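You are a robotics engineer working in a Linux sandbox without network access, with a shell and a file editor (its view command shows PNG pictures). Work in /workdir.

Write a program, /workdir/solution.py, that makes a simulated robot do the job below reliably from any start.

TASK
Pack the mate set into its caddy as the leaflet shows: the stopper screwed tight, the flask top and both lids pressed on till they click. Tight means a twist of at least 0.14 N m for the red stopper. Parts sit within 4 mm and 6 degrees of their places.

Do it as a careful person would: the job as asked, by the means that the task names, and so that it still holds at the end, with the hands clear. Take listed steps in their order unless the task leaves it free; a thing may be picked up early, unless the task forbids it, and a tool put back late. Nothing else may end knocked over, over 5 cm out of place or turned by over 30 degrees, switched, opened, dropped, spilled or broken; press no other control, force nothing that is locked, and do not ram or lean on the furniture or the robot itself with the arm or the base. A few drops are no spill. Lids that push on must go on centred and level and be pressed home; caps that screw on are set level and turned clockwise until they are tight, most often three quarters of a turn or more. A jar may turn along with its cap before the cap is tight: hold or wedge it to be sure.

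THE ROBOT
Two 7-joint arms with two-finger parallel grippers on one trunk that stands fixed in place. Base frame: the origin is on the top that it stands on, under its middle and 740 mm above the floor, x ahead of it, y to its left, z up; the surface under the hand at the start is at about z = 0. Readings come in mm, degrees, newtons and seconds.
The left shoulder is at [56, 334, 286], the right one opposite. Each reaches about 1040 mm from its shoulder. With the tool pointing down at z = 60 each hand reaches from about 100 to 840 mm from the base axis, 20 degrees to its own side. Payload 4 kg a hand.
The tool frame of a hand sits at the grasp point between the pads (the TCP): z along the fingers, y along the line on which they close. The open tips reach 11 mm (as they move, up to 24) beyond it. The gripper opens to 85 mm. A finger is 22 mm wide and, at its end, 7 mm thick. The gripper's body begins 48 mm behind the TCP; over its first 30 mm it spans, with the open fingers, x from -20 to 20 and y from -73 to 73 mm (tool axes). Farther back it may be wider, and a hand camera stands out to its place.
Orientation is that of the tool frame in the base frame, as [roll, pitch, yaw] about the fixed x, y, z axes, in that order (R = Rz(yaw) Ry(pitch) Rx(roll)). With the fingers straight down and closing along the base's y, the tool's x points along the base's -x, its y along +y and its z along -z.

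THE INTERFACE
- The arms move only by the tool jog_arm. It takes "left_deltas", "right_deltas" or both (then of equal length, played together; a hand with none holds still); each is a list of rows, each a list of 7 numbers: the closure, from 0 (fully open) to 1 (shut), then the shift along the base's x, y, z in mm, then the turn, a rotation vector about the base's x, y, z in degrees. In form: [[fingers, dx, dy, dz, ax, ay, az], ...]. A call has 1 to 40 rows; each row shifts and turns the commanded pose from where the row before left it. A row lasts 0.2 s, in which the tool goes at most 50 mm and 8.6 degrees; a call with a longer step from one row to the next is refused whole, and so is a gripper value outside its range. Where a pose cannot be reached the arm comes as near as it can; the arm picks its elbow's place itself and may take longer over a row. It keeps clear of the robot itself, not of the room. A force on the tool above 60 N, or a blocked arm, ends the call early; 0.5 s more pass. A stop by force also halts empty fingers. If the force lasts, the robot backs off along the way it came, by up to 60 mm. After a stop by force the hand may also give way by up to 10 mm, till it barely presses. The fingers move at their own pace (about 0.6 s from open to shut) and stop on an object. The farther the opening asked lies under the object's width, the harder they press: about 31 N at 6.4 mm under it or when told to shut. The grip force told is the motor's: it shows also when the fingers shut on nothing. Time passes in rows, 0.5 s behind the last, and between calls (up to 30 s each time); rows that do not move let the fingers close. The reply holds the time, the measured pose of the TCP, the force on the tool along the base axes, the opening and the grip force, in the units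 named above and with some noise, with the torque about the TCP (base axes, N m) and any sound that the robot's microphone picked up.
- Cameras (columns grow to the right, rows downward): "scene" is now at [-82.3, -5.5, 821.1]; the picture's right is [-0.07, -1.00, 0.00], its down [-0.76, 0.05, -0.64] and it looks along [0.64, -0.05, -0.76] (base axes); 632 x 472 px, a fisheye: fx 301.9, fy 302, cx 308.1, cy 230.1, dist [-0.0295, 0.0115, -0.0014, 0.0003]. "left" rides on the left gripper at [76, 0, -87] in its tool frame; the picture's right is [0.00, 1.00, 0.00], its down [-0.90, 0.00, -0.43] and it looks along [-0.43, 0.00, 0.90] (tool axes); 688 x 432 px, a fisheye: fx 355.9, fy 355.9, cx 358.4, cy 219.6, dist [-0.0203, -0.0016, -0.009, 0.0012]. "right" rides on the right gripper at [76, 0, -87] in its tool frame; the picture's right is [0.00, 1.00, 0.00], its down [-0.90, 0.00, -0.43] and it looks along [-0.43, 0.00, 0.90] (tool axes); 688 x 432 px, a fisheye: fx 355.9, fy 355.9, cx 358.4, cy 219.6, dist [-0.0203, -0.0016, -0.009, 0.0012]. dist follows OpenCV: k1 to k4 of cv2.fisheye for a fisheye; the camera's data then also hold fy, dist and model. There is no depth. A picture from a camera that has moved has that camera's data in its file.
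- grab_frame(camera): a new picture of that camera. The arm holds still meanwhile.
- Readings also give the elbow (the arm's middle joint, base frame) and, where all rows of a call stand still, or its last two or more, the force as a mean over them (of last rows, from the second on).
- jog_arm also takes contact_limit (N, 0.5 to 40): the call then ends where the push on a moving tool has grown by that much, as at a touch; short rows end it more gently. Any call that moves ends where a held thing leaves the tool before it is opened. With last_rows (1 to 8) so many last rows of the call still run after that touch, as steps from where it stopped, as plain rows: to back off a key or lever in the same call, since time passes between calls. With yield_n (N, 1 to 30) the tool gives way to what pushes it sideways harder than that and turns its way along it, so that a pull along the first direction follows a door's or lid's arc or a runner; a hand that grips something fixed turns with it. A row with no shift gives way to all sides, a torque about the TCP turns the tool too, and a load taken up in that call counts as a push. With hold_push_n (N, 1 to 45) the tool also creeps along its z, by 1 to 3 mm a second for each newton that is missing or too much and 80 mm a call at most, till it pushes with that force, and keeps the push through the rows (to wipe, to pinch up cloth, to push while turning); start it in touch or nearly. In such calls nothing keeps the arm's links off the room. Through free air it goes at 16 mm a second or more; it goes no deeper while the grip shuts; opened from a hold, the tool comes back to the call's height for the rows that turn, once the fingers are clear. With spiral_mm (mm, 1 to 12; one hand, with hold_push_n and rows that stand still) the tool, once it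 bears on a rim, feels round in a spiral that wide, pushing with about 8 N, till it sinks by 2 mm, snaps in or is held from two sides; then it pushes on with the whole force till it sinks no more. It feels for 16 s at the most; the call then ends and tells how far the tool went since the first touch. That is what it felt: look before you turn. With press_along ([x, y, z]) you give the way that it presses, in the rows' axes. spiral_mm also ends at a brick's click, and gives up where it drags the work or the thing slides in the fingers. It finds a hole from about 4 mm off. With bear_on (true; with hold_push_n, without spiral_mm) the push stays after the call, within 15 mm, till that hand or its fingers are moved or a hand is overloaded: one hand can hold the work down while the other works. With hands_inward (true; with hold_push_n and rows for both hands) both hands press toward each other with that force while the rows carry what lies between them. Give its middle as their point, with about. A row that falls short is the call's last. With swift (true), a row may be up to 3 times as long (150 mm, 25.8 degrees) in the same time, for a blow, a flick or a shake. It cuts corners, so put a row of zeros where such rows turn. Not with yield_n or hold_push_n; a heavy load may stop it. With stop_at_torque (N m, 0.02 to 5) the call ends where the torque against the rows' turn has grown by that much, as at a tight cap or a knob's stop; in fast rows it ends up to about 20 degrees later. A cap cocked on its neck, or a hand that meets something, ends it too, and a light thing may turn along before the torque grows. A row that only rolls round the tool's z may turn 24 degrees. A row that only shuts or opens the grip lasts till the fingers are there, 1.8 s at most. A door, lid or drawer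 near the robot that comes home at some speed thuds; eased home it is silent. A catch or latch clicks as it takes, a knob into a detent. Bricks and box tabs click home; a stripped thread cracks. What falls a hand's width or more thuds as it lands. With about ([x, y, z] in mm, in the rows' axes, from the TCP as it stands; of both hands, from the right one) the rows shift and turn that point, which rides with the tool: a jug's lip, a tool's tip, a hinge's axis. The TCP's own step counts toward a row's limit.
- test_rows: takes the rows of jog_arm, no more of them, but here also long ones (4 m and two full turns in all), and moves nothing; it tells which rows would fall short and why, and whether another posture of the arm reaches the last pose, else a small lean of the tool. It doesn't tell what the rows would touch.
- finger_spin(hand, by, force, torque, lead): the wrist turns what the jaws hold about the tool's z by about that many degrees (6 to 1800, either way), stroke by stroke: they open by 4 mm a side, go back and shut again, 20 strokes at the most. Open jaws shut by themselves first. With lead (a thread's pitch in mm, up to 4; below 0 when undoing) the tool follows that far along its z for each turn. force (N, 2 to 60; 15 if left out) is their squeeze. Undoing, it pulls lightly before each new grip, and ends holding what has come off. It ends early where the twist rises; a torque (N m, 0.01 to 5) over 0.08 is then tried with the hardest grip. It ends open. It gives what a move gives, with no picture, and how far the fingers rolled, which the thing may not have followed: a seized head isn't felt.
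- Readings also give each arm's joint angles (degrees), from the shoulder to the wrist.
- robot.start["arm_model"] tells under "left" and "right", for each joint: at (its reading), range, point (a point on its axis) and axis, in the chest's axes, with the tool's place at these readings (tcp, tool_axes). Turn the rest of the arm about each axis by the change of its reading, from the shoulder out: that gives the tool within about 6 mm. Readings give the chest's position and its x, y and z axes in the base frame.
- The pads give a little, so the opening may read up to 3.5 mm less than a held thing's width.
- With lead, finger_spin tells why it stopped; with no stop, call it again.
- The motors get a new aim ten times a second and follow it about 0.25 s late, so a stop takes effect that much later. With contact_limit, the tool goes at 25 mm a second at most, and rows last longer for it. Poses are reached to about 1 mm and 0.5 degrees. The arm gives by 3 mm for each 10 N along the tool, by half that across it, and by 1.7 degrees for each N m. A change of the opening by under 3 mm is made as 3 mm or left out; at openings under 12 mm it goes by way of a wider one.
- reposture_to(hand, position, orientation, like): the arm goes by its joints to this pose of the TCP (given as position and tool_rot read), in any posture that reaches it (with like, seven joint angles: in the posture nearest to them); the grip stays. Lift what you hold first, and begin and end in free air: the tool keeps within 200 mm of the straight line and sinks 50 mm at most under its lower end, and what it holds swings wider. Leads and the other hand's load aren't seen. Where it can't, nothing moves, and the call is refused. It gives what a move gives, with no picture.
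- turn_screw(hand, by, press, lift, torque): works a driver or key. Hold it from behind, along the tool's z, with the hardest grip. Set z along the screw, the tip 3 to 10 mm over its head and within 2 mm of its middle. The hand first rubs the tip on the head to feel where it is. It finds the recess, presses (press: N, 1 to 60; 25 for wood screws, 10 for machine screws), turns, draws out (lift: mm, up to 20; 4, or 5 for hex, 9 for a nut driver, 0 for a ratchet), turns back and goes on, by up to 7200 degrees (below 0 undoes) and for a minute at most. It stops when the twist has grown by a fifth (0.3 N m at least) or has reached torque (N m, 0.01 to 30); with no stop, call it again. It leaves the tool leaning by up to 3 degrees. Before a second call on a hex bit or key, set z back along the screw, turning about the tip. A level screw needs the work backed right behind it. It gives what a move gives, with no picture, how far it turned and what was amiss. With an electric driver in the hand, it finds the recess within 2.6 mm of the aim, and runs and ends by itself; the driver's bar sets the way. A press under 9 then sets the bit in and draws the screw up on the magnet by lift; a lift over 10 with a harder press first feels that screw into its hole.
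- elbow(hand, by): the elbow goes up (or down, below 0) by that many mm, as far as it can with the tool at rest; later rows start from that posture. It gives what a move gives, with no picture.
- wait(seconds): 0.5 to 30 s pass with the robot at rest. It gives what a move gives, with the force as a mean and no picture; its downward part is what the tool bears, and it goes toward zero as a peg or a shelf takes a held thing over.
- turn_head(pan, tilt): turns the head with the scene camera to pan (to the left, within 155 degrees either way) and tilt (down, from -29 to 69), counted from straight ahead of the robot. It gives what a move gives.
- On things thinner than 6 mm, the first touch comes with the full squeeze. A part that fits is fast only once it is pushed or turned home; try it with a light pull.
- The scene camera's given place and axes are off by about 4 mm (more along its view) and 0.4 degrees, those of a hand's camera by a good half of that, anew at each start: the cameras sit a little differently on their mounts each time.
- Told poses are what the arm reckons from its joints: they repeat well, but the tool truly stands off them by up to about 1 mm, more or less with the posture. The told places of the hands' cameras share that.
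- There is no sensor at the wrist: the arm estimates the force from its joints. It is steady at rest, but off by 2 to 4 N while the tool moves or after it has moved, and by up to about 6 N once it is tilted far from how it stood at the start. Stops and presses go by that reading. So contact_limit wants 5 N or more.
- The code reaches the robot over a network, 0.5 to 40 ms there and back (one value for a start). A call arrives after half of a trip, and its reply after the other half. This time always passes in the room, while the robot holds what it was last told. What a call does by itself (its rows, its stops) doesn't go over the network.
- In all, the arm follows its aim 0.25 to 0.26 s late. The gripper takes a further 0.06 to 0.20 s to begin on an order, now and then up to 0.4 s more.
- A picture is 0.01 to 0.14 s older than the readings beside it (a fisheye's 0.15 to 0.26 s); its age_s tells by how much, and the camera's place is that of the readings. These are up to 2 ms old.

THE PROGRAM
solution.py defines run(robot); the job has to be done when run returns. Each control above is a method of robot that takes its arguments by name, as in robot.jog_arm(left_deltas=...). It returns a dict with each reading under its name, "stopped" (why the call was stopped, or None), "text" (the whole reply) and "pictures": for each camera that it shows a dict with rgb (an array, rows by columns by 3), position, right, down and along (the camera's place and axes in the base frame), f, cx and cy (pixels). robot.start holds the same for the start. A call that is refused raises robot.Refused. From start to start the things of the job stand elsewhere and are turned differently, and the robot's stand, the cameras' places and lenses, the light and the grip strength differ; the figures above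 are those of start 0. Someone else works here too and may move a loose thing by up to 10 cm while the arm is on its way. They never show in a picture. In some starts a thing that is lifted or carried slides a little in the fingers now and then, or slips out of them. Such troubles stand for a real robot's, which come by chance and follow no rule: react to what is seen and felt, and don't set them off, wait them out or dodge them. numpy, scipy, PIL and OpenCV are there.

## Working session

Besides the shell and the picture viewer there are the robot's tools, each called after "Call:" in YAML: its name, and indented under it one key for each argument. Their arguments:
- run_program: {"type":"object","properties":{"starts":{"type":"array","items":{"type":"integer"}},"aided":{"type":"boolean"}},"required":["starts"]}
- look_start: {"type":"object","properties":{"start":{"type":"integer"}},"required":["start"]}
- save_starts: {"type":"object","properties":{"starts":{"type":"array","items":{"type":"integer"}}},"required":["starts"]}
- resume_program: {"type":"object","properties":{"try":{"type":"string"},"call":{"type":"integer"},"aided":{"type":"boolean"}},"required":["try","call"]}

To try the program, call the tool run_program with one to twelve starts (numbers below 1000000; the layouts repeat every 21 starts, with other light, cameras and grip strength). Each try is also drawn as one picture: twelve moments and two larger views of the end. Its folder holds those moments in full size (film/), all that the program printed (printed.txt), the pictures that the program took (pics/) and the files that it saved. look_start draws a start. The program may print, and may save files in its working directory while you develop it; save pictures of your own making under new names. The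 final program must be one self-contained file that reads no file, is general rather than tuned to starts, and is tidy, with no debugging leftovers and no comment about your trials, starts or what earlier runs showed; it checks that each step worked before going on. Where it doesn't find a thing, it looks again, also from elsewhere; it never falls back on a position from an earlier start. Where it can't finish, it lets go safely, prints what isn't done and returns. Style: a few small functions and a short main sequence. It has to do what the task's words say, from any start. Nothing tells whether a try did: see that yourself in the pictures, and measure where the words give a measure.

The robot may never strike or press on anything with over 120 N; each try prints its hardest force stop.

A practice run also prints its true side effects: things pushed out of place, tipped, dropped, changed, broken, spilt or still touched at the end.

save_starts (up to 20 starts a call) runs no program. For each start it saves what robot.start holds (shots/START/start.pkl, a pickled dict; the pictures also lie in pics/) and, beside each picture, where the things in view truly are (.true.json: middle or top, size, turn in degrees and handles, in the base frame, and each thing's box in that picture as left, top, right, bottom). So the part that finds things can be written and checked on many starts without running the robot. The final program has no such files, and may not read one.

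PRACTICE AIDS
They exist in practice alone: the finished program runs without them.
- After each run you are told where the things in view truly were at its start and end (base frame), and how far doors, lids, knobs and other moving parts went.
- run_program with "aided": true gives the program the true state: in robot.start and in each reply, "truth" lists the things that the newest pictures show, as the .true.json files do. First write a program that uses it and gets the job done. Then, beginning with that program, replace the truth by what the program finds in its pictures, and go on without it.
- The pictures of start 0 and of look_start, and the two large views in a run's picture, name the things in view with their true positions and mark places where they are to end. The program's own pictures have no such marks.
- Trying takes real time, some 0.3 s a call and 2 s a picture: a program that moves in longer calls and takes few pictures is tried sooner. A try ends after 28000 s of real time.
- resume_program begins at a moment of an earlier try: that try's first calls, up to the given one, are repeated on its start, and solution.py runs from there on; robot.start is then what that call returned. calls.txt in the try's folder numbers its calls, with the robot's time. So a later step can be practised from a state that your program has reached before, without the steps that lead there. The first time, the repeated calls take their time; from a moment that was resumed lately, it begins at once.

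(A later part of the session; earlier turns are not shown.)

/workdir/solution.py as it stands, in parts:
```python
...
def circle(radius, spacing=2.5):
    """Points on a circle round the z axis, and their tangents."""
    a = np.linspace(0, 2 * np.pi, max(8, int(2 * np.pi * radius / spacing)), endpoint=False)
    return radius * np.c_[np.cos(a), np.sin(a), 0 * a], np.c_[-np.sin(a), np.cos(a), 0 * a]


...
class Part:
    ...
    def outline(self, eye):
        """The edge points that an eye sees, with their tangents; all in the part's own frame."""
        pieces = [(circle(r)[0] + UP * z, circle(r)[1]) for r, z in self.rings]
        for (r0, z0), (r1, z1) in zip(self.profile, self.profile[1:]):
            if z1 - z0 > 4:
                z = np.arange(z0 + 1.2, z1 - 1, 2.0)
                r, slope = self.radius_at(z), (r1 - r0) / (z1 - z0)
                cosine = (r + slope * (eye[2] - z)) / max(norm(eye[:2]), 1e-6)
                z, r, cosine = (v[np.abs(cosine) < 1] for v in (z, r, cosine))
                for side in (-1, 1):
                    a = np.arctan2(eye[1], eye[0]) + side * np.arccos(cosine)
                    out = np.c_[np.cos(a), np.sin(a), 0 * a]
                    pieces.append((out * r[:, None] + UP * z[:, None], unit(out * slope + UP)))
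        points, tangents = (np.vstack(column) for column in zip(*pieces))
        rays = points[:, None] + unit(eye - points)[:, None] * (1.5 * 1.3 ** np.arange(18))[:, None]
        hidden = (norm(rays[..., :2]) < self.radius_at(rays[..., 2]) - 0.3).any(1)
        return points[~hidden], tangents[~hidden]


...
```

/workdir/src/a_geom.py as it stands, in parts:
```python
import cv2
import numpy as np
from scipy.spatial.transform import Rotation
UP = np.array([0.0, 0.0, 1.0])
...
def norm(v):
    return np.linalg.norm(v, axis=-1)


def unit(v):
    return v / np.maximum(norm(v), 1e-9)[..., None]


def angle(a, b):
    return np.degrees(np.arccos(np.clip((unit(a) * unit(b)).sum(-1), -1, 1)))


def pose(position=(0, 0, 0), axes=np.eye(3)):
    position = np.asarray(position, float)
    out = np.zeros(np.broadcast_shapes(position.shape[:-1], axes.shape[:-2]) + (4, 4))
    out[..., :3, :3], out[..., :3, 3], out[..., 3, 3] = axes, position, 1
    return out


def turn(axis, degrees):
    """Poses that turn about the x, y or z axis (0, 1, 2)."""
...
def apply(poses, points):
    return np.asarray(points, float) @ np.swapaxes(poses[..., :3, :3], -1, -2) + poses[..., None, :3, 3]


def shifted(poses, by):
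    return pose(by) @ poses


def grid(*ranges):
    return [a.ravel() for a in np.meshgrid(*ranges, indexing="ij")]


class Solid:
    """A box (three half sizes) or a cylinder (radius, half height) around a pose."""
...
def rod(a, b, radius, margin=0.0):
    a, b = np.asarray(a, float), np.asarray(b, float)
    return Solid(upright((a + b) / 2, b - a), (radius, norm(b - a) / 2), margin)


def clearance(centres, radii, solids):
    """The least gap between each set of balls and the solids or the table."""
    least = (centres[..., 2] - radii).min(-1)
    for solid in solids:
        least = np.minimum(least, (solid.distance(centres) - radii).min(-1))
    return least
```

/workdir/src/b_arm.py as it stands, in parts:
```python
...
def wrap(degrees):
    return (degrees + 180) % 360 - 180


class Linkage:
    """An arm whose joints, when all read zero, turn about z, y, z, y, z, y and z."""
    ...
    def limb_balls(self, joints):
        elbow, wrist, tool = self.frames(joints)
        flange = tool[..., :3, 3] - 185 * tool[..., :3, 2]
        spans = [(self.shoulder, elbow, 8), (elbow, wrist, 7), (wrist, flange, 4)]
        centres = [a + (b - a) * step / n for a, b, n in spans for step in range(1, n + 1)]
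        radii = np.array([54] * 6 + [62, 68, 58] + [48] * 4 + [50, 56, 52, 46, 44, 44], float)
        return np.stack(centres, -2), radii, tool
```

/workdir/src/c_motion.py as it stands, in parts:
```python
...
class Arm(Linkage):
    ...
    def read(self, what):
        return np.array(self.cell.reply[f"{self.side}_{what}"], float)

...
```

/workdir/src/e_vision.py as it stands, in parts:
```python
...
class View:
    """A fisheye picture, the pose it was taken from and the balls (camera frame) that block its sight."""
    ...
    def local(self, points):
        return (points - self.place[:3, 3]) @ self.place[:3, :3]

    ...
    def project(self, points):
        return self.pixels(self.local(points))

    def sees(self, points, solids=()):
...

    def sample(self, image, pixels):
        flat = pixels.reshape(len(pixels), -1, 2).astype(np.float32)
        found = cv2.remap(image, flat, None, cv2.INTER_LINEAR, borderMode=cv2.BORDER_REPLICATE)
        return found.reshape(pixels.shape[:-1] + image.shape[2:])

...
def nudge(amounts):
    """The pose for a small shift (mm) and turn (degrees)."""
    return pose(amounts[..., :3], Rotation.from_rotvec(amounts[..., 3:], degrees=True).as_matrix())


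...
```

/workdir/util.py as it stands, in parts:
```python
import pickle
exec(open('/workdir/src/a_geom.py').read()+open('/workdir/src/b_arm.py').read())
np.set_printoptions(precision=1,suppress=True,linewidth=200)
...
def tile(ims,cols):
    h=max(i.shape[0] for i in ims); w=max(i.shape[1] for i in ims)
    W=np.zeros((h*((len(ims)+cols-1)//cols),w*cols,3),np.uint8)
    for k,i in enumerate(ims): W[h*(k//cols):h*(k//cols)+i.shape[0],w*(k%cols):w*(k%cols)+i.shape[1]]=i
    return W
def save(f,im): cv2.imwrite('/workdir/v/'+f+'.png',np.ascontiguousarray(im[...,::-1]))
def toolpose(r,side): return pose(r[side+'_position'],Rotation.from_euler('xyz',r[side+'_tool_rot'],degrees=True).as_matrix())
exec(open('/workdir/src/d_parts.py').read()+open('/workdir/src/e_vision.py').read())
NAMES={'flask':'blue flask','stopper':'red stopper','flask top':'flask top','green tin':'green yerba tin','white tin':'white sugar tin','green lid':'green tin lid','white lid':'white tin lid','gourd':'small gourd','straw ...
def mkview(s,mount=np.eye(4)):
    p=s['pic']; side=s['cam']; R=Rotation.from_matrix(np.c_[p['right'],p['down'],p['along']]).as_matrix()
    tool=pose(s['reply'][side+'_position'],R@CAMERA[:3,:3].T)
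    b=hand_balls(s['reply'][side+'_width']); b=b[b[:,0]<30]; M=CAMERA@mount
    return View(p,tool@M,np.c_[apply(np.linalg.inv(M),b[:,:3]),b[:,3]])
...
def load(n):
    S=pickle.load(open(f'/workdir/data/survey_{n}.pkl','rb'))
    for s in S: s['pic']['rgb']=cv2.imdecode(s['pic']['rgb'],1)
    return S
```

View /workdir/v/s.png

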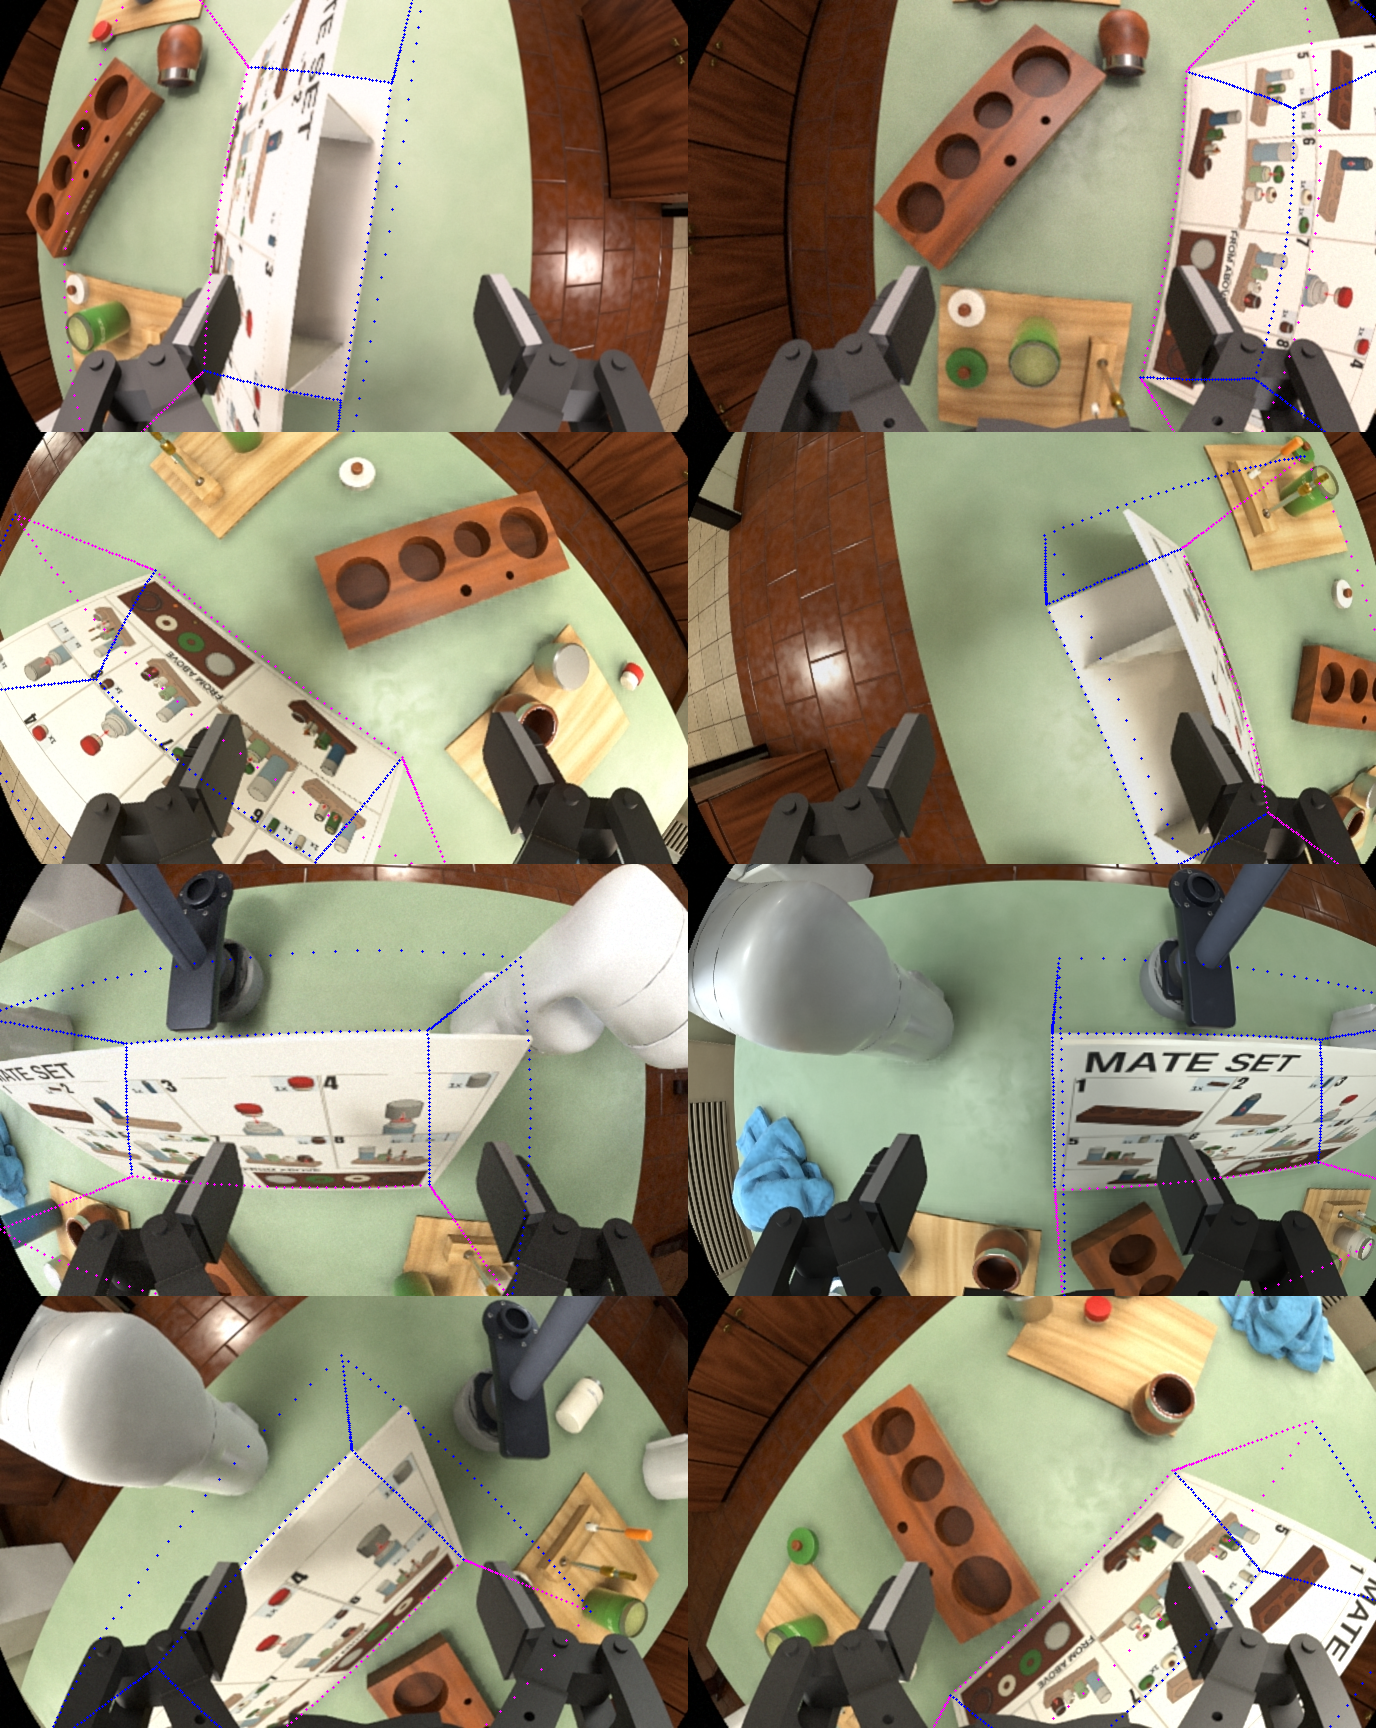

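```bash
cd /workdir && cat > t_leaf2.py <<'E'
from util import *
ys=np.arange(10,60,1.); acc=np.zeros(len(ys)); acc2=np.zeros(len(ys))
for n in range(0,16,2):
    S=load(n); t=S[-1]['truth']['mate set leaflet']; L=pose([*t['centre'][:2],0])@turn(2,t['yaw'])
    for s in S:
        if s['cam']=='scene': continue
        v=mkview(s); g=norm(np.concatenate([cv2.Sobel(v.lab,-1,1,0),cv2.Sobel(v.lab,-1,0,1)],-1)).astype(np.float32)
        for i,y in enumerate(ys):
            P=apply(L,np.linspace((-205,y,264),(205,y,264),60)); ok=v.sees(P)
            if ok.any(): acc[i]+=v.sample(g,v.project(P[ok])).sum()
print(np.c_[ys,acc/acc.max()*100].round().astype(int).tolist())
E
python3 t_leaf2.py; cat t_col.py | head -50
```

```text
[[10, 45], [11, 55], [12, 55], [13, 52], [14, 55], [15, 59], [16, 56], [17, 47], [18, 48], [19, 55], [20, 55], [21, 53], [22, 50], [23, 51], [24, 53], [25, 50], [26, 45], [27, 42], [28, 46], [29, 49], [30, 52], [31, 49], [32, 49], [33, 55], [34, 61], [35, 59], [36, 63], [37, 61], [38, 64], [39, 69], [40, 76], [41, 71], [42, 70], [43, 81], [44, 75], [45, 74], [46, 61], [47, 62], [48, 68], [49, 64], [50, 64], [51, 49], [52, 52], [53, 62], [54, 81], [55, 81], [56, 100], [57, 81], [58, 56], [59, 42]]
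from util import *
parts={p.name:p for p in make_parts()}
KEY={'flask':[30,60,90],'stopper':[22],'flask top':[45],'green tin':[25,45],'white tin':[30,50],'green lid':[5],'white lid':[5],'gourd':[25],'straw':[122,128,155],'brush':[125,135,145]}
D={}
for n in range(16):
    S=load(n); T=S[-1]['truth']
    for s in S:
        if s['cam']=='scene': continue
        v=mkview(s); rgb=cv2.GaussianBlur(v.rgb,(0,0),.8).astype(np.float32)
        def add(name,P):
            P=P[v.sees(P)&(norm(P-v.place[:3,3])<620)]
            if len(P): D.setdefault(name,[]).extend((n,*c) for c in v.sample(rgb,v.project(P)[:,None])[:,0])
        for name,zs in KEY.items():
            t=T[NAMES[name]]; p=parts[name]; c=np.array(t['centre'])
            if t['tilt']>25: P=c[None]
            else: P=c+np.array([UP*(z-p.height/2) for z in zs])
            if 'lid' in name: P=c+circle(17,20)[0]
            add(name,P)
        t=T['mate caddy']; C=pose([*t['centre'][:2],46])@turn(2,t['yaw'])
        add('caddy',apply(C,[(-100,-40,0),(28,-30,0),(110,-44,0),(-68,40,0),(60,45,0)]))
        add('table',apply(C,[(x,y,-46) for x in(-100,0,100) for y in (-120,120)]))
        for b in('tin board','flask board'):
            if b in T: t=T[b]; add('wood',apply(pose([*t['centre'][:2],8])@turn(2,t['yaw']),[(x,y,0) for x in(-50,50) for y in(-60,60)]))
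pickle.dump(D,open('data/col.pkl','wb'))
ims=[]
for name,d in D.items():
    d=np.array(d); hsv=cv2.cvtColor((d[None,:,1:]/255).astype(np.float32),cv2.COLOR_RGB2HSV)[0]; h=(hsv[:,0]+60)%360-60
    print(name.ljust(10),len(d),'H',np.percentile(h,[10,25,50,75,90]),'S',100*np.percentile(hsv[:,1],[10,25,50,75,90]),'V',100*np.percentile(hsv[:,2],[10,50,90]))
    im=np.full((300,300,3),90,np.uint8)
    for c,a,sat in zip(d[:,1:],np.radians(h),hsv[:,1]): cv2.circle(im,(int(150+145*sat*np.cos(a)),int(150-145*sat*np.sin(a))),2,c.tolist(),-1)
    for r in(.25,.5,.75,1): cv2.circle(im,(150,150),int(145*r),(0,0,0))
    cv2.putText(im,name,(3,14),0,.5,(255,255,0)); ims.append(im)
save('a',tile(ims,5))
```

```bash
cd /workdir
cat > src/d_parts.py <<'E'


# ---------------------------------------------------------------- the things

PAINTS = {  # hue and saturation, each from and to
    "red": (-20, 11, 0.42, 1), "brown": (13, 27, 0.42, 0.85), "orange": (23, 34, 0.57, 1), "gold": (34, 47, 0.56, 1),
    "green": (78, 135, 0.36, 1), "blue": (170, 235, 0.17, 1), "white": (-60, 55, 0, 0.22), "table": (62, 130, 0.12, 0.3)}
BOARD = 8.0


def circle(radius, spacing=2.5):
    """Points on a circle round the z axis, and their tangents."""
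    a = np.linspace(0, 2 * np.pi, max(8, int(2 * np.pi * radius / spacing)), endpoint=False)
    return radius * np.c_[np.cos(a), np.sin(a), 0 * a], np.c_[-np.sin(a), np.cos(a), 0 * a]


def polyline(corners, spacing):
    """Points along a line through corners, and their tangents."""
    corners = np.array(corners, float)
    sides = [np.linspace(a, b, int(norm(b - a) / spacing))[1:-1] for a, b in zip(corners, corners[1:])]
    return np.vstack(sides), unit(np.vstack([np.gradient(side, axis=0) for side in sides]))


def joined(pieces):
    return tuple(np.concatenate(column) for column in zip(*pieces))


def evenly(count, *columns):
    """So many rows of the columns, spread evenly."""
    return [column[np.linspace(0, len(column) - 1, count).round().astype(int)] for column in columns]


class Thing:
    """Something on the table. Its key is a point within its main paint."""

    place = None

    @property
    def middle(self):
        return apply(self.place, [UP * self.height / 2])[0]

    def stances(self):
        """The ways in which it may rest, by the height of its key."""
        return [turn(2, np.arange(0, 360, 10))]

    def patterns(self, eyes):
        """For each eye: a turn that faces it, edge points, their tangents, painted spots and their paints."""
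        paints = np.full((1, len(self.spots)), list(PAINTS).index(self.paint))
        return np.eye(4), *(column[None] for column in evenly(150, *self.outline(None))), self.spots[None], paints


class Caddy(Thing):
    HALF = np.array([148.0, 55.0, 23.0])
    POCKETS = {"flask": (-108, 8, 29.9), "green tin": (-36, 12, 26.9), "white tin": (30, 16, 22.8),
               "gourd": (102, 6, 34.2), "straw": (-2, -38, 6.8), "brush": (58, -38, 5.3)}
    name, paint, height, radius, key = "caddy", "brown", 46.0, 55.0, UP * 46
    spots = np.stack(grid(np.linspace(-140, 140, 9), (-47, 0, 47), [46.0]), -1)

    def solids(self):
        return [Solid(self.place @ pose(UP * self.HALF[2]), self.HALF)]

    def outline(self, eye):
        pieces = [polyline(self.HALF * [(-1, -1, 0), (1, -1, 0), (1, 1, 0), (-1, 1, 0), (-1, -1, 0)], 4)]
        points, tangents = joined(pieces + [(circle(r)[0] + (x, y, 0), circle(r)[1]) for x, y, r in self.POCKETS.values()])
        return points + UP * self.height, tangents


class Leaflet(Thing):
    """A board that leans back over its foot plate."""

    FACE = pose((0, -20, 132)) @ turn(0, 60)
    name, paint, height, radius, key = "leaflet", "white", 265.0, 100.0, np.array([0, 15.0, 195])
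    spots = np.r_[apply(FACE, np.stack(grid(np.linspace(-200, 200, 7), (-40, 20, 80, 140), [0.0]), -1)),
                  np.stack(grid(np.linspace(-195, 195, 5), [80], [2.0]), -1)]

    def solids(self):
        return [Solid(self.place @ self.FACE, (210, 153, 3), 3), Solid(self.place, (210, 96, 4), 3),
                Solid(self.place @ pose((0, 30, 50)), (135, 60, 50)), Solid(self.place @ pose((0, 40, 110)), (135, 35, 60))]

    def outline(self, eye):
        foot, top, back = ([(x, y, z) for x in (-210, 210)] for y, z in ((-96, 2), (56, 264), (96, 2)))
        return polyline([foot[0], foot[1], top[1], top[0], foot[0], back[0], back[1], foot[1]], 6)


class Part(Thing):
    """A round part, all told as (radius, height) from its foot: its profile, the circles that show on it
    and circles on which its paints lie, the main paint first."""

    def __init__(self, name, key, profile, rings, coats):
        self.name, self.key, self.profile = name, UP * key, np.array(profile, float)
        self.radius, self.height = self.profile.max(0)
        self.rings, self.coats, self.paint = rings, coats, next(iter(coats))
        eyes = apply(pose(UP * self.height / 2) @ turn(1, np.arange(5, 180, 10)), [UP * 400])[:, 0]
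        self.templates = [np.array(column) for column in
                          zip(*(evenly(48, *self.outline(eye)) + evenly(12, *self.painted(eye)) for eye in eyes))]

    def radius_at(self, z):
        return np.interp(z, self.profile[:, 1], self.profile[:, 0], left=0, right=0)

    def solids(self, place=None):
        place = self.place if place is None else place
        radii, heights = self.profile.T
        wide = radii > 0.86 * self.radius
        spans = [(self.radius, heights[wide].min(), heights[wide].max()), (radii[~wide].max(initial=0), 0, self.height)]
        return [Solid(place @ pose(UP * (low + high) / 2), (r, (high - low) / 2)) for r, low, high in spans if r]

    def balls(self, place):
        heights = np.linspace(2, self.height - 2, 2 + int(self.height / 16))
        rims = [circle(max(r - 2, 0.1), 12)[0] + UP * z for z, r in zip(heights, self.radius_at(heights))]
        return np.c_[apply(place, np.vstack(rims)), np.full(sum(map(len, rims)), 2.0)]

    def shows(self, points, eye):
        rays = points[:, None] + unit(eye - points)[:, None] * (1.5 * 1.3 ** np.arange(18))[:, None]
        return (norm(rays[..., :2]) >= self.radius_at(rays[..., 2]) - 0.3).all(1)

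    def outline(self, eye):
        """The edge points that an eye sees, with their tangents; all in the part's own frame."""
        pieces = [(circle(r)[0] + UP * z, circle(r)[1]) for r, z in self.rings]
        radii, heights = self.profile.T
        slopes = np.diff(radii) / np.diff(heights)
        grazed = np.arccos(np.clip((radii[:-1] + slopes * (eye[2] - heights[:-1])) / max(norm(eye[:2]), 1e-6), -1, 1))
        for k, a in enumerate(grazed):
            corner = np.array([*self.profile[k], a])
            spans = [(corner, np.array([*self.profile[k + 1], a]))] if 0 < a < np.pi and abs(slopes[k]) < 2 else []
            if k and tuple(self.profile[k]) not in self.rings and abs(slopes[k - 1:k + 1]).max() < 2:
                spans.append((corner, np.array([*self.profile[k], grazed[k - 1]])))
            for start, end in spans:
                count = int(round(norm((end - start) * (1, 1, radii[k])) / 2.2))
                r, z, off = (start + (end - start) * (np.arange(count)[:, None] + [[[0.5]], [[0.51]]]) / max(count, 1)).T
                for a in np.arctan2(eye[1], eye[0]) + np.array([off, -off]):
                    points = np.stack([r * np.cos(a), r * np.sin(a), z], -1)
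                    pieces.append((points[:, 0], unit(points[:, 1] - points[:, 0])))
        points, tangents = joined(pieces)
        return points[self.shows(points, eye)], tangents[self.shows(points, eye)]

    def painted(self, eye):
        """The painted spots that face an eye, and their paints."""
        rings = [(circle(r, 6)[0] + UP * z, paint) for paint, coat in self.coats.items() for r, z in coat]
        spots, paints = joined((ring, np.full(len(ring), list(PAINTS).index(paint))) for ring, paint in rings)
        wall = norm(spots[:, :2]) > self.radius_at(spots[:, 2]) - 0.5
        rank = self.shows(spots, eye) * 1 + (~wall | (angle(spots * (1, 1, 0), eye) < 62))
        return spots[rank == rank.max()], paints[rank == rank.max()]

    def patterns(self, eyes):
        bins = np.minimum(angle(eyes - UP * self.height / 2, UP) // 10, 17).astype(int)
        return turn(2, np.degrees(np.arctan2(eyes[:, 1], eyes[:, 0]))), *(column[bins] for column in self.templates)

    def resting(self, tilt):
        """The pose, tilted by so much, in which it touches the level z = 0."""
        radii, heights = self.profile.T
        return shifted(turn(1, tilt), UP * (radii * np.sin(np.radians(tilt)) - heights * np.cos(np.radians(tilt))).max())

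    def stances(self):
        headings = turn(2, np.arange(0, 360, 20 if self.height < 120 else 12))
        ways = [self.resting(0)[None], headings @ self.resting(144 if "lid" in self.name else 90)]
        ways += [self.resting(180)[None]] if self.name in ("stopper", "flask top") else []
        return [shifted(way, UP * BOARD / 2) for way in ways]


def make_parts():
    lids = [Part(f"{paint} lid", 12, [(r, 0), (r, 13.75), (8, 13.85), (8, 26), (6.7, 28)], [(r, 0), (r, 13.75), (6.7, 28)],
                 {paint: [(r - 7, 13.9), (r, 7)], "brown": [(2, 28)]}) for paint, r in (("green", 27), ("white", 23))]
    return lids + [
        Part("flask", 75, [(27, 0), (29, 2), (29, 140), (25, 140.1), (25, 146.75), (19, 149), (19, 165)],
             [(27, 0), (29, 140), (25, 146.75), (19, 165), (14.75, 165)], {"blue": [(29, z) for z in (15, 50, 90, 125)]}),
        Part("stopper", 21, [(12, 0), (14, 2), (14, 13.5), (17.7, 13.6), (17.7, 29)], [(12, 0), (17.7, 13.6), (17.7, 29)],
             {"red": [(17.7, 21), (11, 29)], "white": [(7, 0)]}),
        Part("flask top", 27, [(29, 0), (29, 49.75), (26, 53)], [(29, 0), (29, 49.75), (26, 53)],
             {"white": [(29, 25), (17, 53)]}),
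        Part("green tin", 45, [(25.25, 0), (26, 2.75), (26, 89.5), (23.5, 89.6), (23.5, 100)],
             [(25.25, 0), (26, 89.5), (23.5, 100)], {"green": [(26, z) for z in (12, 45, 78)]}),
        Part("white tin", 37, [(21, 0), (22, 2.5), (22, 74), (19.5, 74.1), (19.5, 85)], [(21, 0), (22, 74), (19, 85)],
             {"white": [(22, 12), (22, 38), (22, 64), (10, 85)]}),
        Part("gourd", 30, [(20, 0), (28.5, 8), (32, 17), (33.3, 28), (31.8, 40), (30, 52), (27, 64.25), (26.5, 78)],
             [(20, 0), (27, 64.25), (26.5, 78), (21.75, 78)], {"brown": [(32, 17), (31.8, 40), (30, 52)]}),
        Part("straw", 128, [(6, 0), (6, 32.5), (3.5, 35.5), (3.5, 112), (5.7, 114), (5.7, 133), (3.5, 135), (3.5, 168)],
             [(3.5, 168)], {"gold": [(5.7, 118), (5.7, 129), (3.5, 145), (3.5, 160)]}),
        Part("brush", 130, [(4.5, 0), (4.5, 49.5), (1.5, 49.6), (1.5, 108), (5.75, 114), (5.75, 147.5), (4.5, 150)],
             [(4.5, 49.5), (4.5, 150)], {"orange": [(5.75, z) for z in (118, 130, 143)]}),
    ]
E
python3 - <<'E'
import re
s=open('/workdir/src/e_vision.py').read()
s=s.replace('''    def sample(self, image, pixels):''','''    @cached_property
    def maps(self):
        """Layers from 0 to 255: edges in eight directions, each paint, and where nothing blocks the sight."""
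        dx, dy = cv2.Sobel(self.lab, -1, 1, 0) / 4, cv2.Sobel(self.lab, -1, 0, 1) / 4
        strong = np.maximum(np.sqrt((dx * dx + dy * dy).sum(-1)) / self.grain - 2, 0)
        normal = np.arctan2(2 * (dx * dy).sum(-1), (dx * dx - dy * dy).sum(-1))
        layers = []
        for a in np.arange(8, dtype=np.float32) * np.pi / 4:
            edge = cv2.dilate(strong / (strong + 4) * np.maximum(np.cos(normal - a), 0) ** 2, np.ones((3, 3)))
            layers.append(1.6 * cv2.GaussianBlur(edge, (0, 0), 1.2) - cv2.blur(edge, (21, 21)))
        hue, rich, _ = cv2.split(cv2.cvtColor(cv2.GaussianBlur(self.rgb / np.float32(255), (0, 0), 0.8), cv2.COLOR_RGB2HSV))
        for low, high, pale, deep in PAINTS.values():
            off_hue = np.radians(np.maximum(np.abs(wrap(hue - (low + high) / 2)) - (high - low) / 2, 0)) * rich
            layers.append(np.exp(-(off_hue ** 2 + (rich - np.clip(rich, pale, deep)) ** 2) / 0.045 ** 2))
        free = np.zeros(hue.shape, np.uint8)
        cv2.circle(free, self.centre.astype(int).tolist(), int(self.focal[0] * 0.96), 1, -1)
        for *centre, radius in self.blockers[self.blockers[:, 2] > 0.3 * norm(self.blockers[:, :3])]:
            size = self.focal[0] * np.arcsin(min(1, (radius + 2.5) / norm(centre)))
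            cv2.circle(free, self.pixels(np.array(centre)).astype(int).tolist(), int(size), 0, -1)
        free[[0, -1]] = free[:, [0, -1]] = 0
        return (255 * np.clip([*layers, free], 0, 1) * free).astype(np.uint8)

    def look_up(self, layers, pixels):
        """What the maps hold at pixels (0 to 1), and whether the sight is free there."""
        columns, rows = np.moveaxis(np.clip(pixels + 0.5, 0, np.array(self.rgb.shape[1::-1]) - 1).astype(int), -1, 0)
        return self.maps[layers, rows, columns] / 255, self.maps[-1, rows, columns] > 0

    def sample(self, image, pixels):''')
open('/workdir/src/e_vision.py','w').write(s)
s=open('/workdir/src/a_geom.py').read()
s=s.replace('import cv2\n','from functools import cached_property\n\nimport cv2\n',1)
open('/workdir/src/a_geom.py','w').write(s)
E
cat > src/f_search.py <<'E'


# ---------------------------------------------------------------- searching

PITCH = 6.0
FLOOR_PLAN = np.stack(np.meshgrid(np.arange(-240, 1200, PITCH), np.arange(-1100, 1100, PITCH), [0.0]), -1)[:, :, 0]


def paint_plan(paint, points, views, solids=()):
    """The share of the views in which each point shows a paint."""
    total, count = np.zeros(len(points)), np.full(len(points), 0.6)
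    for view in views:
        share, free = view.look_up(8 + list(PAINTS).index(paint), view.project(points))
        if solids:
            free[free] = view.sees(points[free], solids)
        weight = free * np.minimum(1, 500 / norm(view.local(points))) ** 2
        total, count = total + share * weight, count + weight
    return total / count


def evidence(thing, places, views, solids):
    """How well edges and paints bear out a thing at each of the places (0 to 1)."""
    total, count = np.zeros(len(places)), np.full(len(places), 0.5)
    keys = apply(places, [thing.key])[:, 0]
    for view in views:
        seen = view.sees(keys, solids) if isinstance(thing, Part) else np.ones(len(places), bool)
        if not seen.any():
            continue
        to_camera = np.linalg.inv(view.place) @ places[seen]
        facing, points, tangents, spots, paints = thing.patterns(np.linalg.inv(to_camera)[:, :3, 3])
        pixels, ahead, spots = (view.pixels(apply(to_camera @ facing, p)) for p in (points, points + tangents, spots))
        normals = np.arctan2(ahead[..., 0] - pixels[..., 0], pixels[..., 1] - ahead[..., 1])
        edges, free = view.look_up(np.round(normals * 8 / np.pi).astype(int) % 8, pixels)
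        painted, free_spots = view.look_up(8 + paints, spots)
        weight = free.mean(1) ** 2 * np.minimum(1, 500 / norm(view.local(keys[seen]))) ** 2
        edges, painted = edges.sum(1) / (free.sum(1) + 1), painted.sum(1) / (free_spots.sum(1) + 0.5)
        total[seen] += weight * (edges + 0.15) * (painted + 0.5) / 1.725
        count[seen] += weight
    return total / count


def distinct(thing, places, scores, count, apart):
    """The best of the places, leaving out those that are like a better one."""
    ends = apply(places, [thing.key, (0, 0, 0), UP * thing.height] + [(0, 0, 0) if isinstance(thing, Part) else (100, 0, 0)])
    left, kept = np.array(scores), []
    while len(kept) < count and left.max() > 0:
        kept.append(left.argmax())
        left[norm(ends - ends[kept[-1]]).max(1) < apart] = 0
    return places[kept], scores[kept]


def search(thing, views, region, solids, dice):
    """The likeliest places of a thing over a region of the floor plan, with their evidence, the best first."""
    guesses = []
    for stances in thing.stances():
        keys = apply(stances, [thing.key])[:, 0]
        points = FLOOR_PLAN[region] + UP * keys[0, 2]
        plan = np.zeros(region.shape)
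        plan[region] = paint_plan(thing.paint, points, views) * (clearance(points[:, None], -9, solids) > 9)
        plan = cv2.GaussianBlur(plan, (0, 0), thing.radius / PITCH / 2.5)
        stride = 1 + int(thing.radius / 40)
        plan, cells = plan[::stride, ::stride].ravel(), FLOOR_PLAN[::stride, ::stride].reshape(-1, 3)
        best = np.argsort(-plan)[:min(5000 // len(stances), 1500, 1 + (plan > 0.35 * plan.max()).sum())]
        guesses.append(shifted(stances, cells[best, None] - keys * (1, 1, 0)).reshape(-1, 4, 4))
    places = np.concatenate(guesses)
    scores = np.concatenate([evidence(thing, some, views, solids) for some in np.array_split(places, 6)])
    places, scores = distinct(thing, places, scores + 1e-6, 24, thing.radius / 2)
    stir = np.array([3, 3, 2.5, 6, 6, 6] if isinstance(thing, Part) else [thing.radius / 8] * 2 + [0, 0, 0, 3])
    for size in (1.5, 1.5, 1, 1, 0.7, 0.7, 0.5, 0.3):
        pivots = pose(apply(places, [thing.key]))
        tries = pivots @ nudge(dice.normal(0, size, (len(places), 14, 6)) * stir) @ np.linalg.inv(pivots) @ places[:, None]
        tries[:, 0] = places
        scores = evidence(thing, tries.reshape(-1, 4, 4), views, solids).reshape(len(places), -1)
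        places, scores = tries[np.arange(len(places)), scores.argmax(1)], scores.max(1)
    return distinct(thing, places, scores + 1e-6, 4, thing.radius)
E
cat > t_search.py <<'E'
import sys,time
from util import *
exec(open('src/f_search.py').read())
POLE = [rod((0, 0, 0), (0, 0, 130), 50), rod((-15, 0, 100), (-40, 0, 760), 40)]
def views_of(n):
    S=load(n); st=pickle.load(open(f'shots/{n}/start.pkl','rb')); L={sd:Linkage(st,sd) for sd in('left','right')}; V=[]
    for s in S:
        p=s['pic']
        if s['cam']=='scene': v=View(p,pose(p['position'],np.c_[p['right'],p['down'],p['along']]))
        else: v=mkview(s)
        B=[v.blockers]
        for sd,l in L.items():
            c,r,_=l.limb_balls(np.array(s['reply'][sd+'_joint angles']))
            c=np.r_[c[:13 if sd==s['cam'] else 99],np.linspace(l.shoulder*(1,1,0),l.shoulder,6)]; r=np.r_[r[:13 if sd==s['cam'] else 99],[48]*6]
            B.append(np.c_[v.local(c),r])
        v.blockers=np.vstack(B); V.append(v)
    return V,S[-1]['truth'],L
def table_of(scene):
    P=FLOOR_PLAN.reshape(-1,3); m=(paint_plan('table',P,[scene])>0.12).reshape(FLOOR_PLAN.shape[:2])
    return m
if __name__=='__main__':
  for n in map(int,sys.argv[1:]):
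    t0=time.time(); V,T,L=views_of(n); dice=np.random.default_rng(0)
    for v in V: v.maps
    P=FLOOR_PLAN.reshape(-1,3); m=(paint_plan('table',P,V)>0.4).reshape(FLOOR_PLAN.shape[:2]).astype(np.uint8)
    m=cv2.morphologyEx(m,cv2.MORPH_OPEN,np.ones((5,5))); hull=cv2.convexHull(cv2.findNonZero(m)); region=cv2.fillConvexPoly(m*0,hull,1)>0
    solids=POLE+[rod(l.shoulder*(1,1,0),l.shoulder,50) for l in L.values()]
    print('---',n,region.sum(),round(time.time()-t0,1)); parts={p.name:p for p in make_parts()}
    for th in [Leaflet(),Caddy()]+[parts[k] for k in ('flask','stopper','green tin','gourd','green lid','white tin','white lid','flask top','brush','straw')]:
        t0=time.time(); pl,sc=search(th,V,region,solids,dice); th.place=pl[0]
        t=T[NAMES.get(th.name,'mate set leaflet')]; c=apply(pl,[UP*th.height/2])[:,0]; err=norm(c-t['centre'])
        tilt=angle(pl[0,:3,2],UP); yaw=np.degrees(np.arctan2(pl[0,1,0],pl[0,0,0]))
        a=wrap(yaw-t['yaw']) if not isinstance(th,Part) else tilt-t['tilt']
        print(('BAD ' if err[0]>10 or abs(a)>20 else '    ')+th.name.ljust(10),'err',err.round(),'sc',(sc*100).round(),'ang',round(a),'T',t['tilt'],'t',round(time.time()-t0,1))
        solids=solids+th.solids()
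E
python3 t_search.py 2 0
```

```text
--- 2 27520 2.5Traceback (most recent call last):
  File "/workdir/t_search.py", line 30, in <module>
    t0=time.time(); pl,sc=search(th,V,region,solids,dice); th.place=pl[0]
                          ~~~~~~^^^^^^^^^^^^^^^^^^^^^^^^^
  File "<string>", line 71, in search
  File "<string>", line 267, in nudge
  File "scipy/spatial/transform/_rotation.pyx", line 1280, in scipy.spatial.transform._rotation.Rotation.from_rotvec
ValueError: Expected `rot_vec` to have shape (3,) or (N, 3), got (24, 14, 3)
```

```bash
cd /workdir && python3 - <<'E'
s=open('/workdir/src/e_vision.py').read()
s=s.replace('''    return pose(amounts[..., :3], Rotation.from_rotvec(amounts[..., 3:], degrees=True).as_matrix())''','''    return pose(amounts[..., :3]) @ turn(0, amounts[..., 3]) @ turn(1, amounts[..., 4]) @ turn(2, amounts[..., 5])''')
open('/workdir/src/e_vision.py','w').write(s)
E
export OMP_NUM_THREADS=1 OPENBLAS_NUM_THREADS=1; python3 t_search.py 2 > /tmp/a & python3 t_search.py 0 > /tmp/b; wait; cat /tmp/a /tmp/b
```

```text
--- 2 27520 3.3
    leaflet    err [  2.   1. 102. 110.] sc [44. 34. 32. 29.] ang 0 T 0 t 3.2
    caddy      err [ 2. 67.  1. 72.] sc [71. 41. 40. 40.] ang 0 T 0 t 3.6
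    flask      err [  4.  23.  16. 252.] sc [33. 26. 24. 22.] ang 2 T 0 t 1.6
    stopper    err [2. 7. 4. 9.] sc [74. 61. 54. 49.] ang 4 T 0 t 1.7
    green tin  err [ 4. 90. 86. 85.] sc [31. 29. 29. 29.] ang 2 T 0 t 2.0
    gourd      err [ 3. 11. 15. 10.] sc [64. 51. 39. 38.] ang 3 T 98 t 3.5
    green lid  err [ 7. 14. 52. 28.] sc [63. 56. 26. 24.] ang 4 T 0 t 1.9
BAD white tin  err [ 14. 332. 331. 345.] sc [41. 37. 37. 35.] ang -33 T 90 t 4.2
BAD white lid  err [442. 413. 430. 398.] sc [39. 34. 29. 29.] ang 113 T 0 t 4.0
    flask top  err [  3. 827. 844. 802.] sc [55. 37. 36. 36.] ang -2 T 10 t 5.7
BAD brush      err [827. 835. 814. 811.] sc [44. 44. 44. 43.] ang 84 T 3 t 4.9
BAD straw      err [20. 15. 15.  7.] sc [33. 32. 32. 31.] ang 30 T 0 t 3.7
--- 0 28849 3.1
    leaflet    err [  2.   1. 109. 108.] sc [43. 32. 28. 26.] ang 0 T 0 t 3.2
    caddy      err [ 2.  1. 71. 68.] sc [65. 41. 39. 36.] ang 0 T 0 t 3.4
BAD flask      err [192. 177. 199. 179.] sc [37. 37. 36. 36.] ang 89 T 0 t 1.8
    stopper    err [10.  4.  9. 12.] sc [60. 43. 42. 40.] ang 7 T 93 t 1.1
BAD green tin  err [114. 104.   5. 113.] sc [32. 32. 32. 32.] ang 133 T 0 t 1.7
    gourd      err [  4.   9.   6. 885.] sc [41. 33. 32. 32.] ang 4 T 0 t 4.1
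BAD green lid  err [126. 127. 131. 139.] sc [30. 25. 24. 22.] ang 116 T 0 t 1.9
BAD white tin  err [372. 381. 450. 444.] sc [40. 39. 38. 37.] ang 7 T 90 t 4.1
    white lid  err [  3. 369. 366. 449.] sc [71. 42. 39. 35.] ang 4 T 0 t 4.4
    flask top  err [  8. 392. 388. 391.] sc [50. 37. 37. 37.] ang 16 T 0 t 6.5
    brush      err [  6. 670. 659. 579.] sc [49. 48. 48. 48.] ang -2 T 3 t 5.0
    straw      err [  8.   6. 163. 167.] sc [53. 50. 35. 35.] ang 1 T 0 t 4.5
```

```bash
cd /workdir && cat > t_maps.py <<'E'
import sys
from t_search import *
V,T,L=views_of(int(sys.argv[1]))
ims=[]
COL=np.array([(255,0,0),(140,70,20),(255,140,0),(255,230,0),(0,200,0),(0,80,255),(255,255,255),(60,90,80)])
for i in map(int,sys.argv[2:]):
    v=V[i]; m=v.maps
    e=np.repeat(m[:8].max(0)[...,None],3,-1)
    c=(COL[m[8:16].argmax(0)]*(m[8:16].max(0)[...,None]/255)).astype(np.uint8); c[m[-1]==0]=(90,0,90)
    ims+=[v.rgb,e,c]; print(v.grain)
save('s',cv2.resize(tile(ims,3),None,fx=.9,fy=.9,interpolation=cv2.INTER_AREA))
E
python3 t_maps.py 0 8 9 7
```

```text
0.43173802
0.41513655
0.36394796
```

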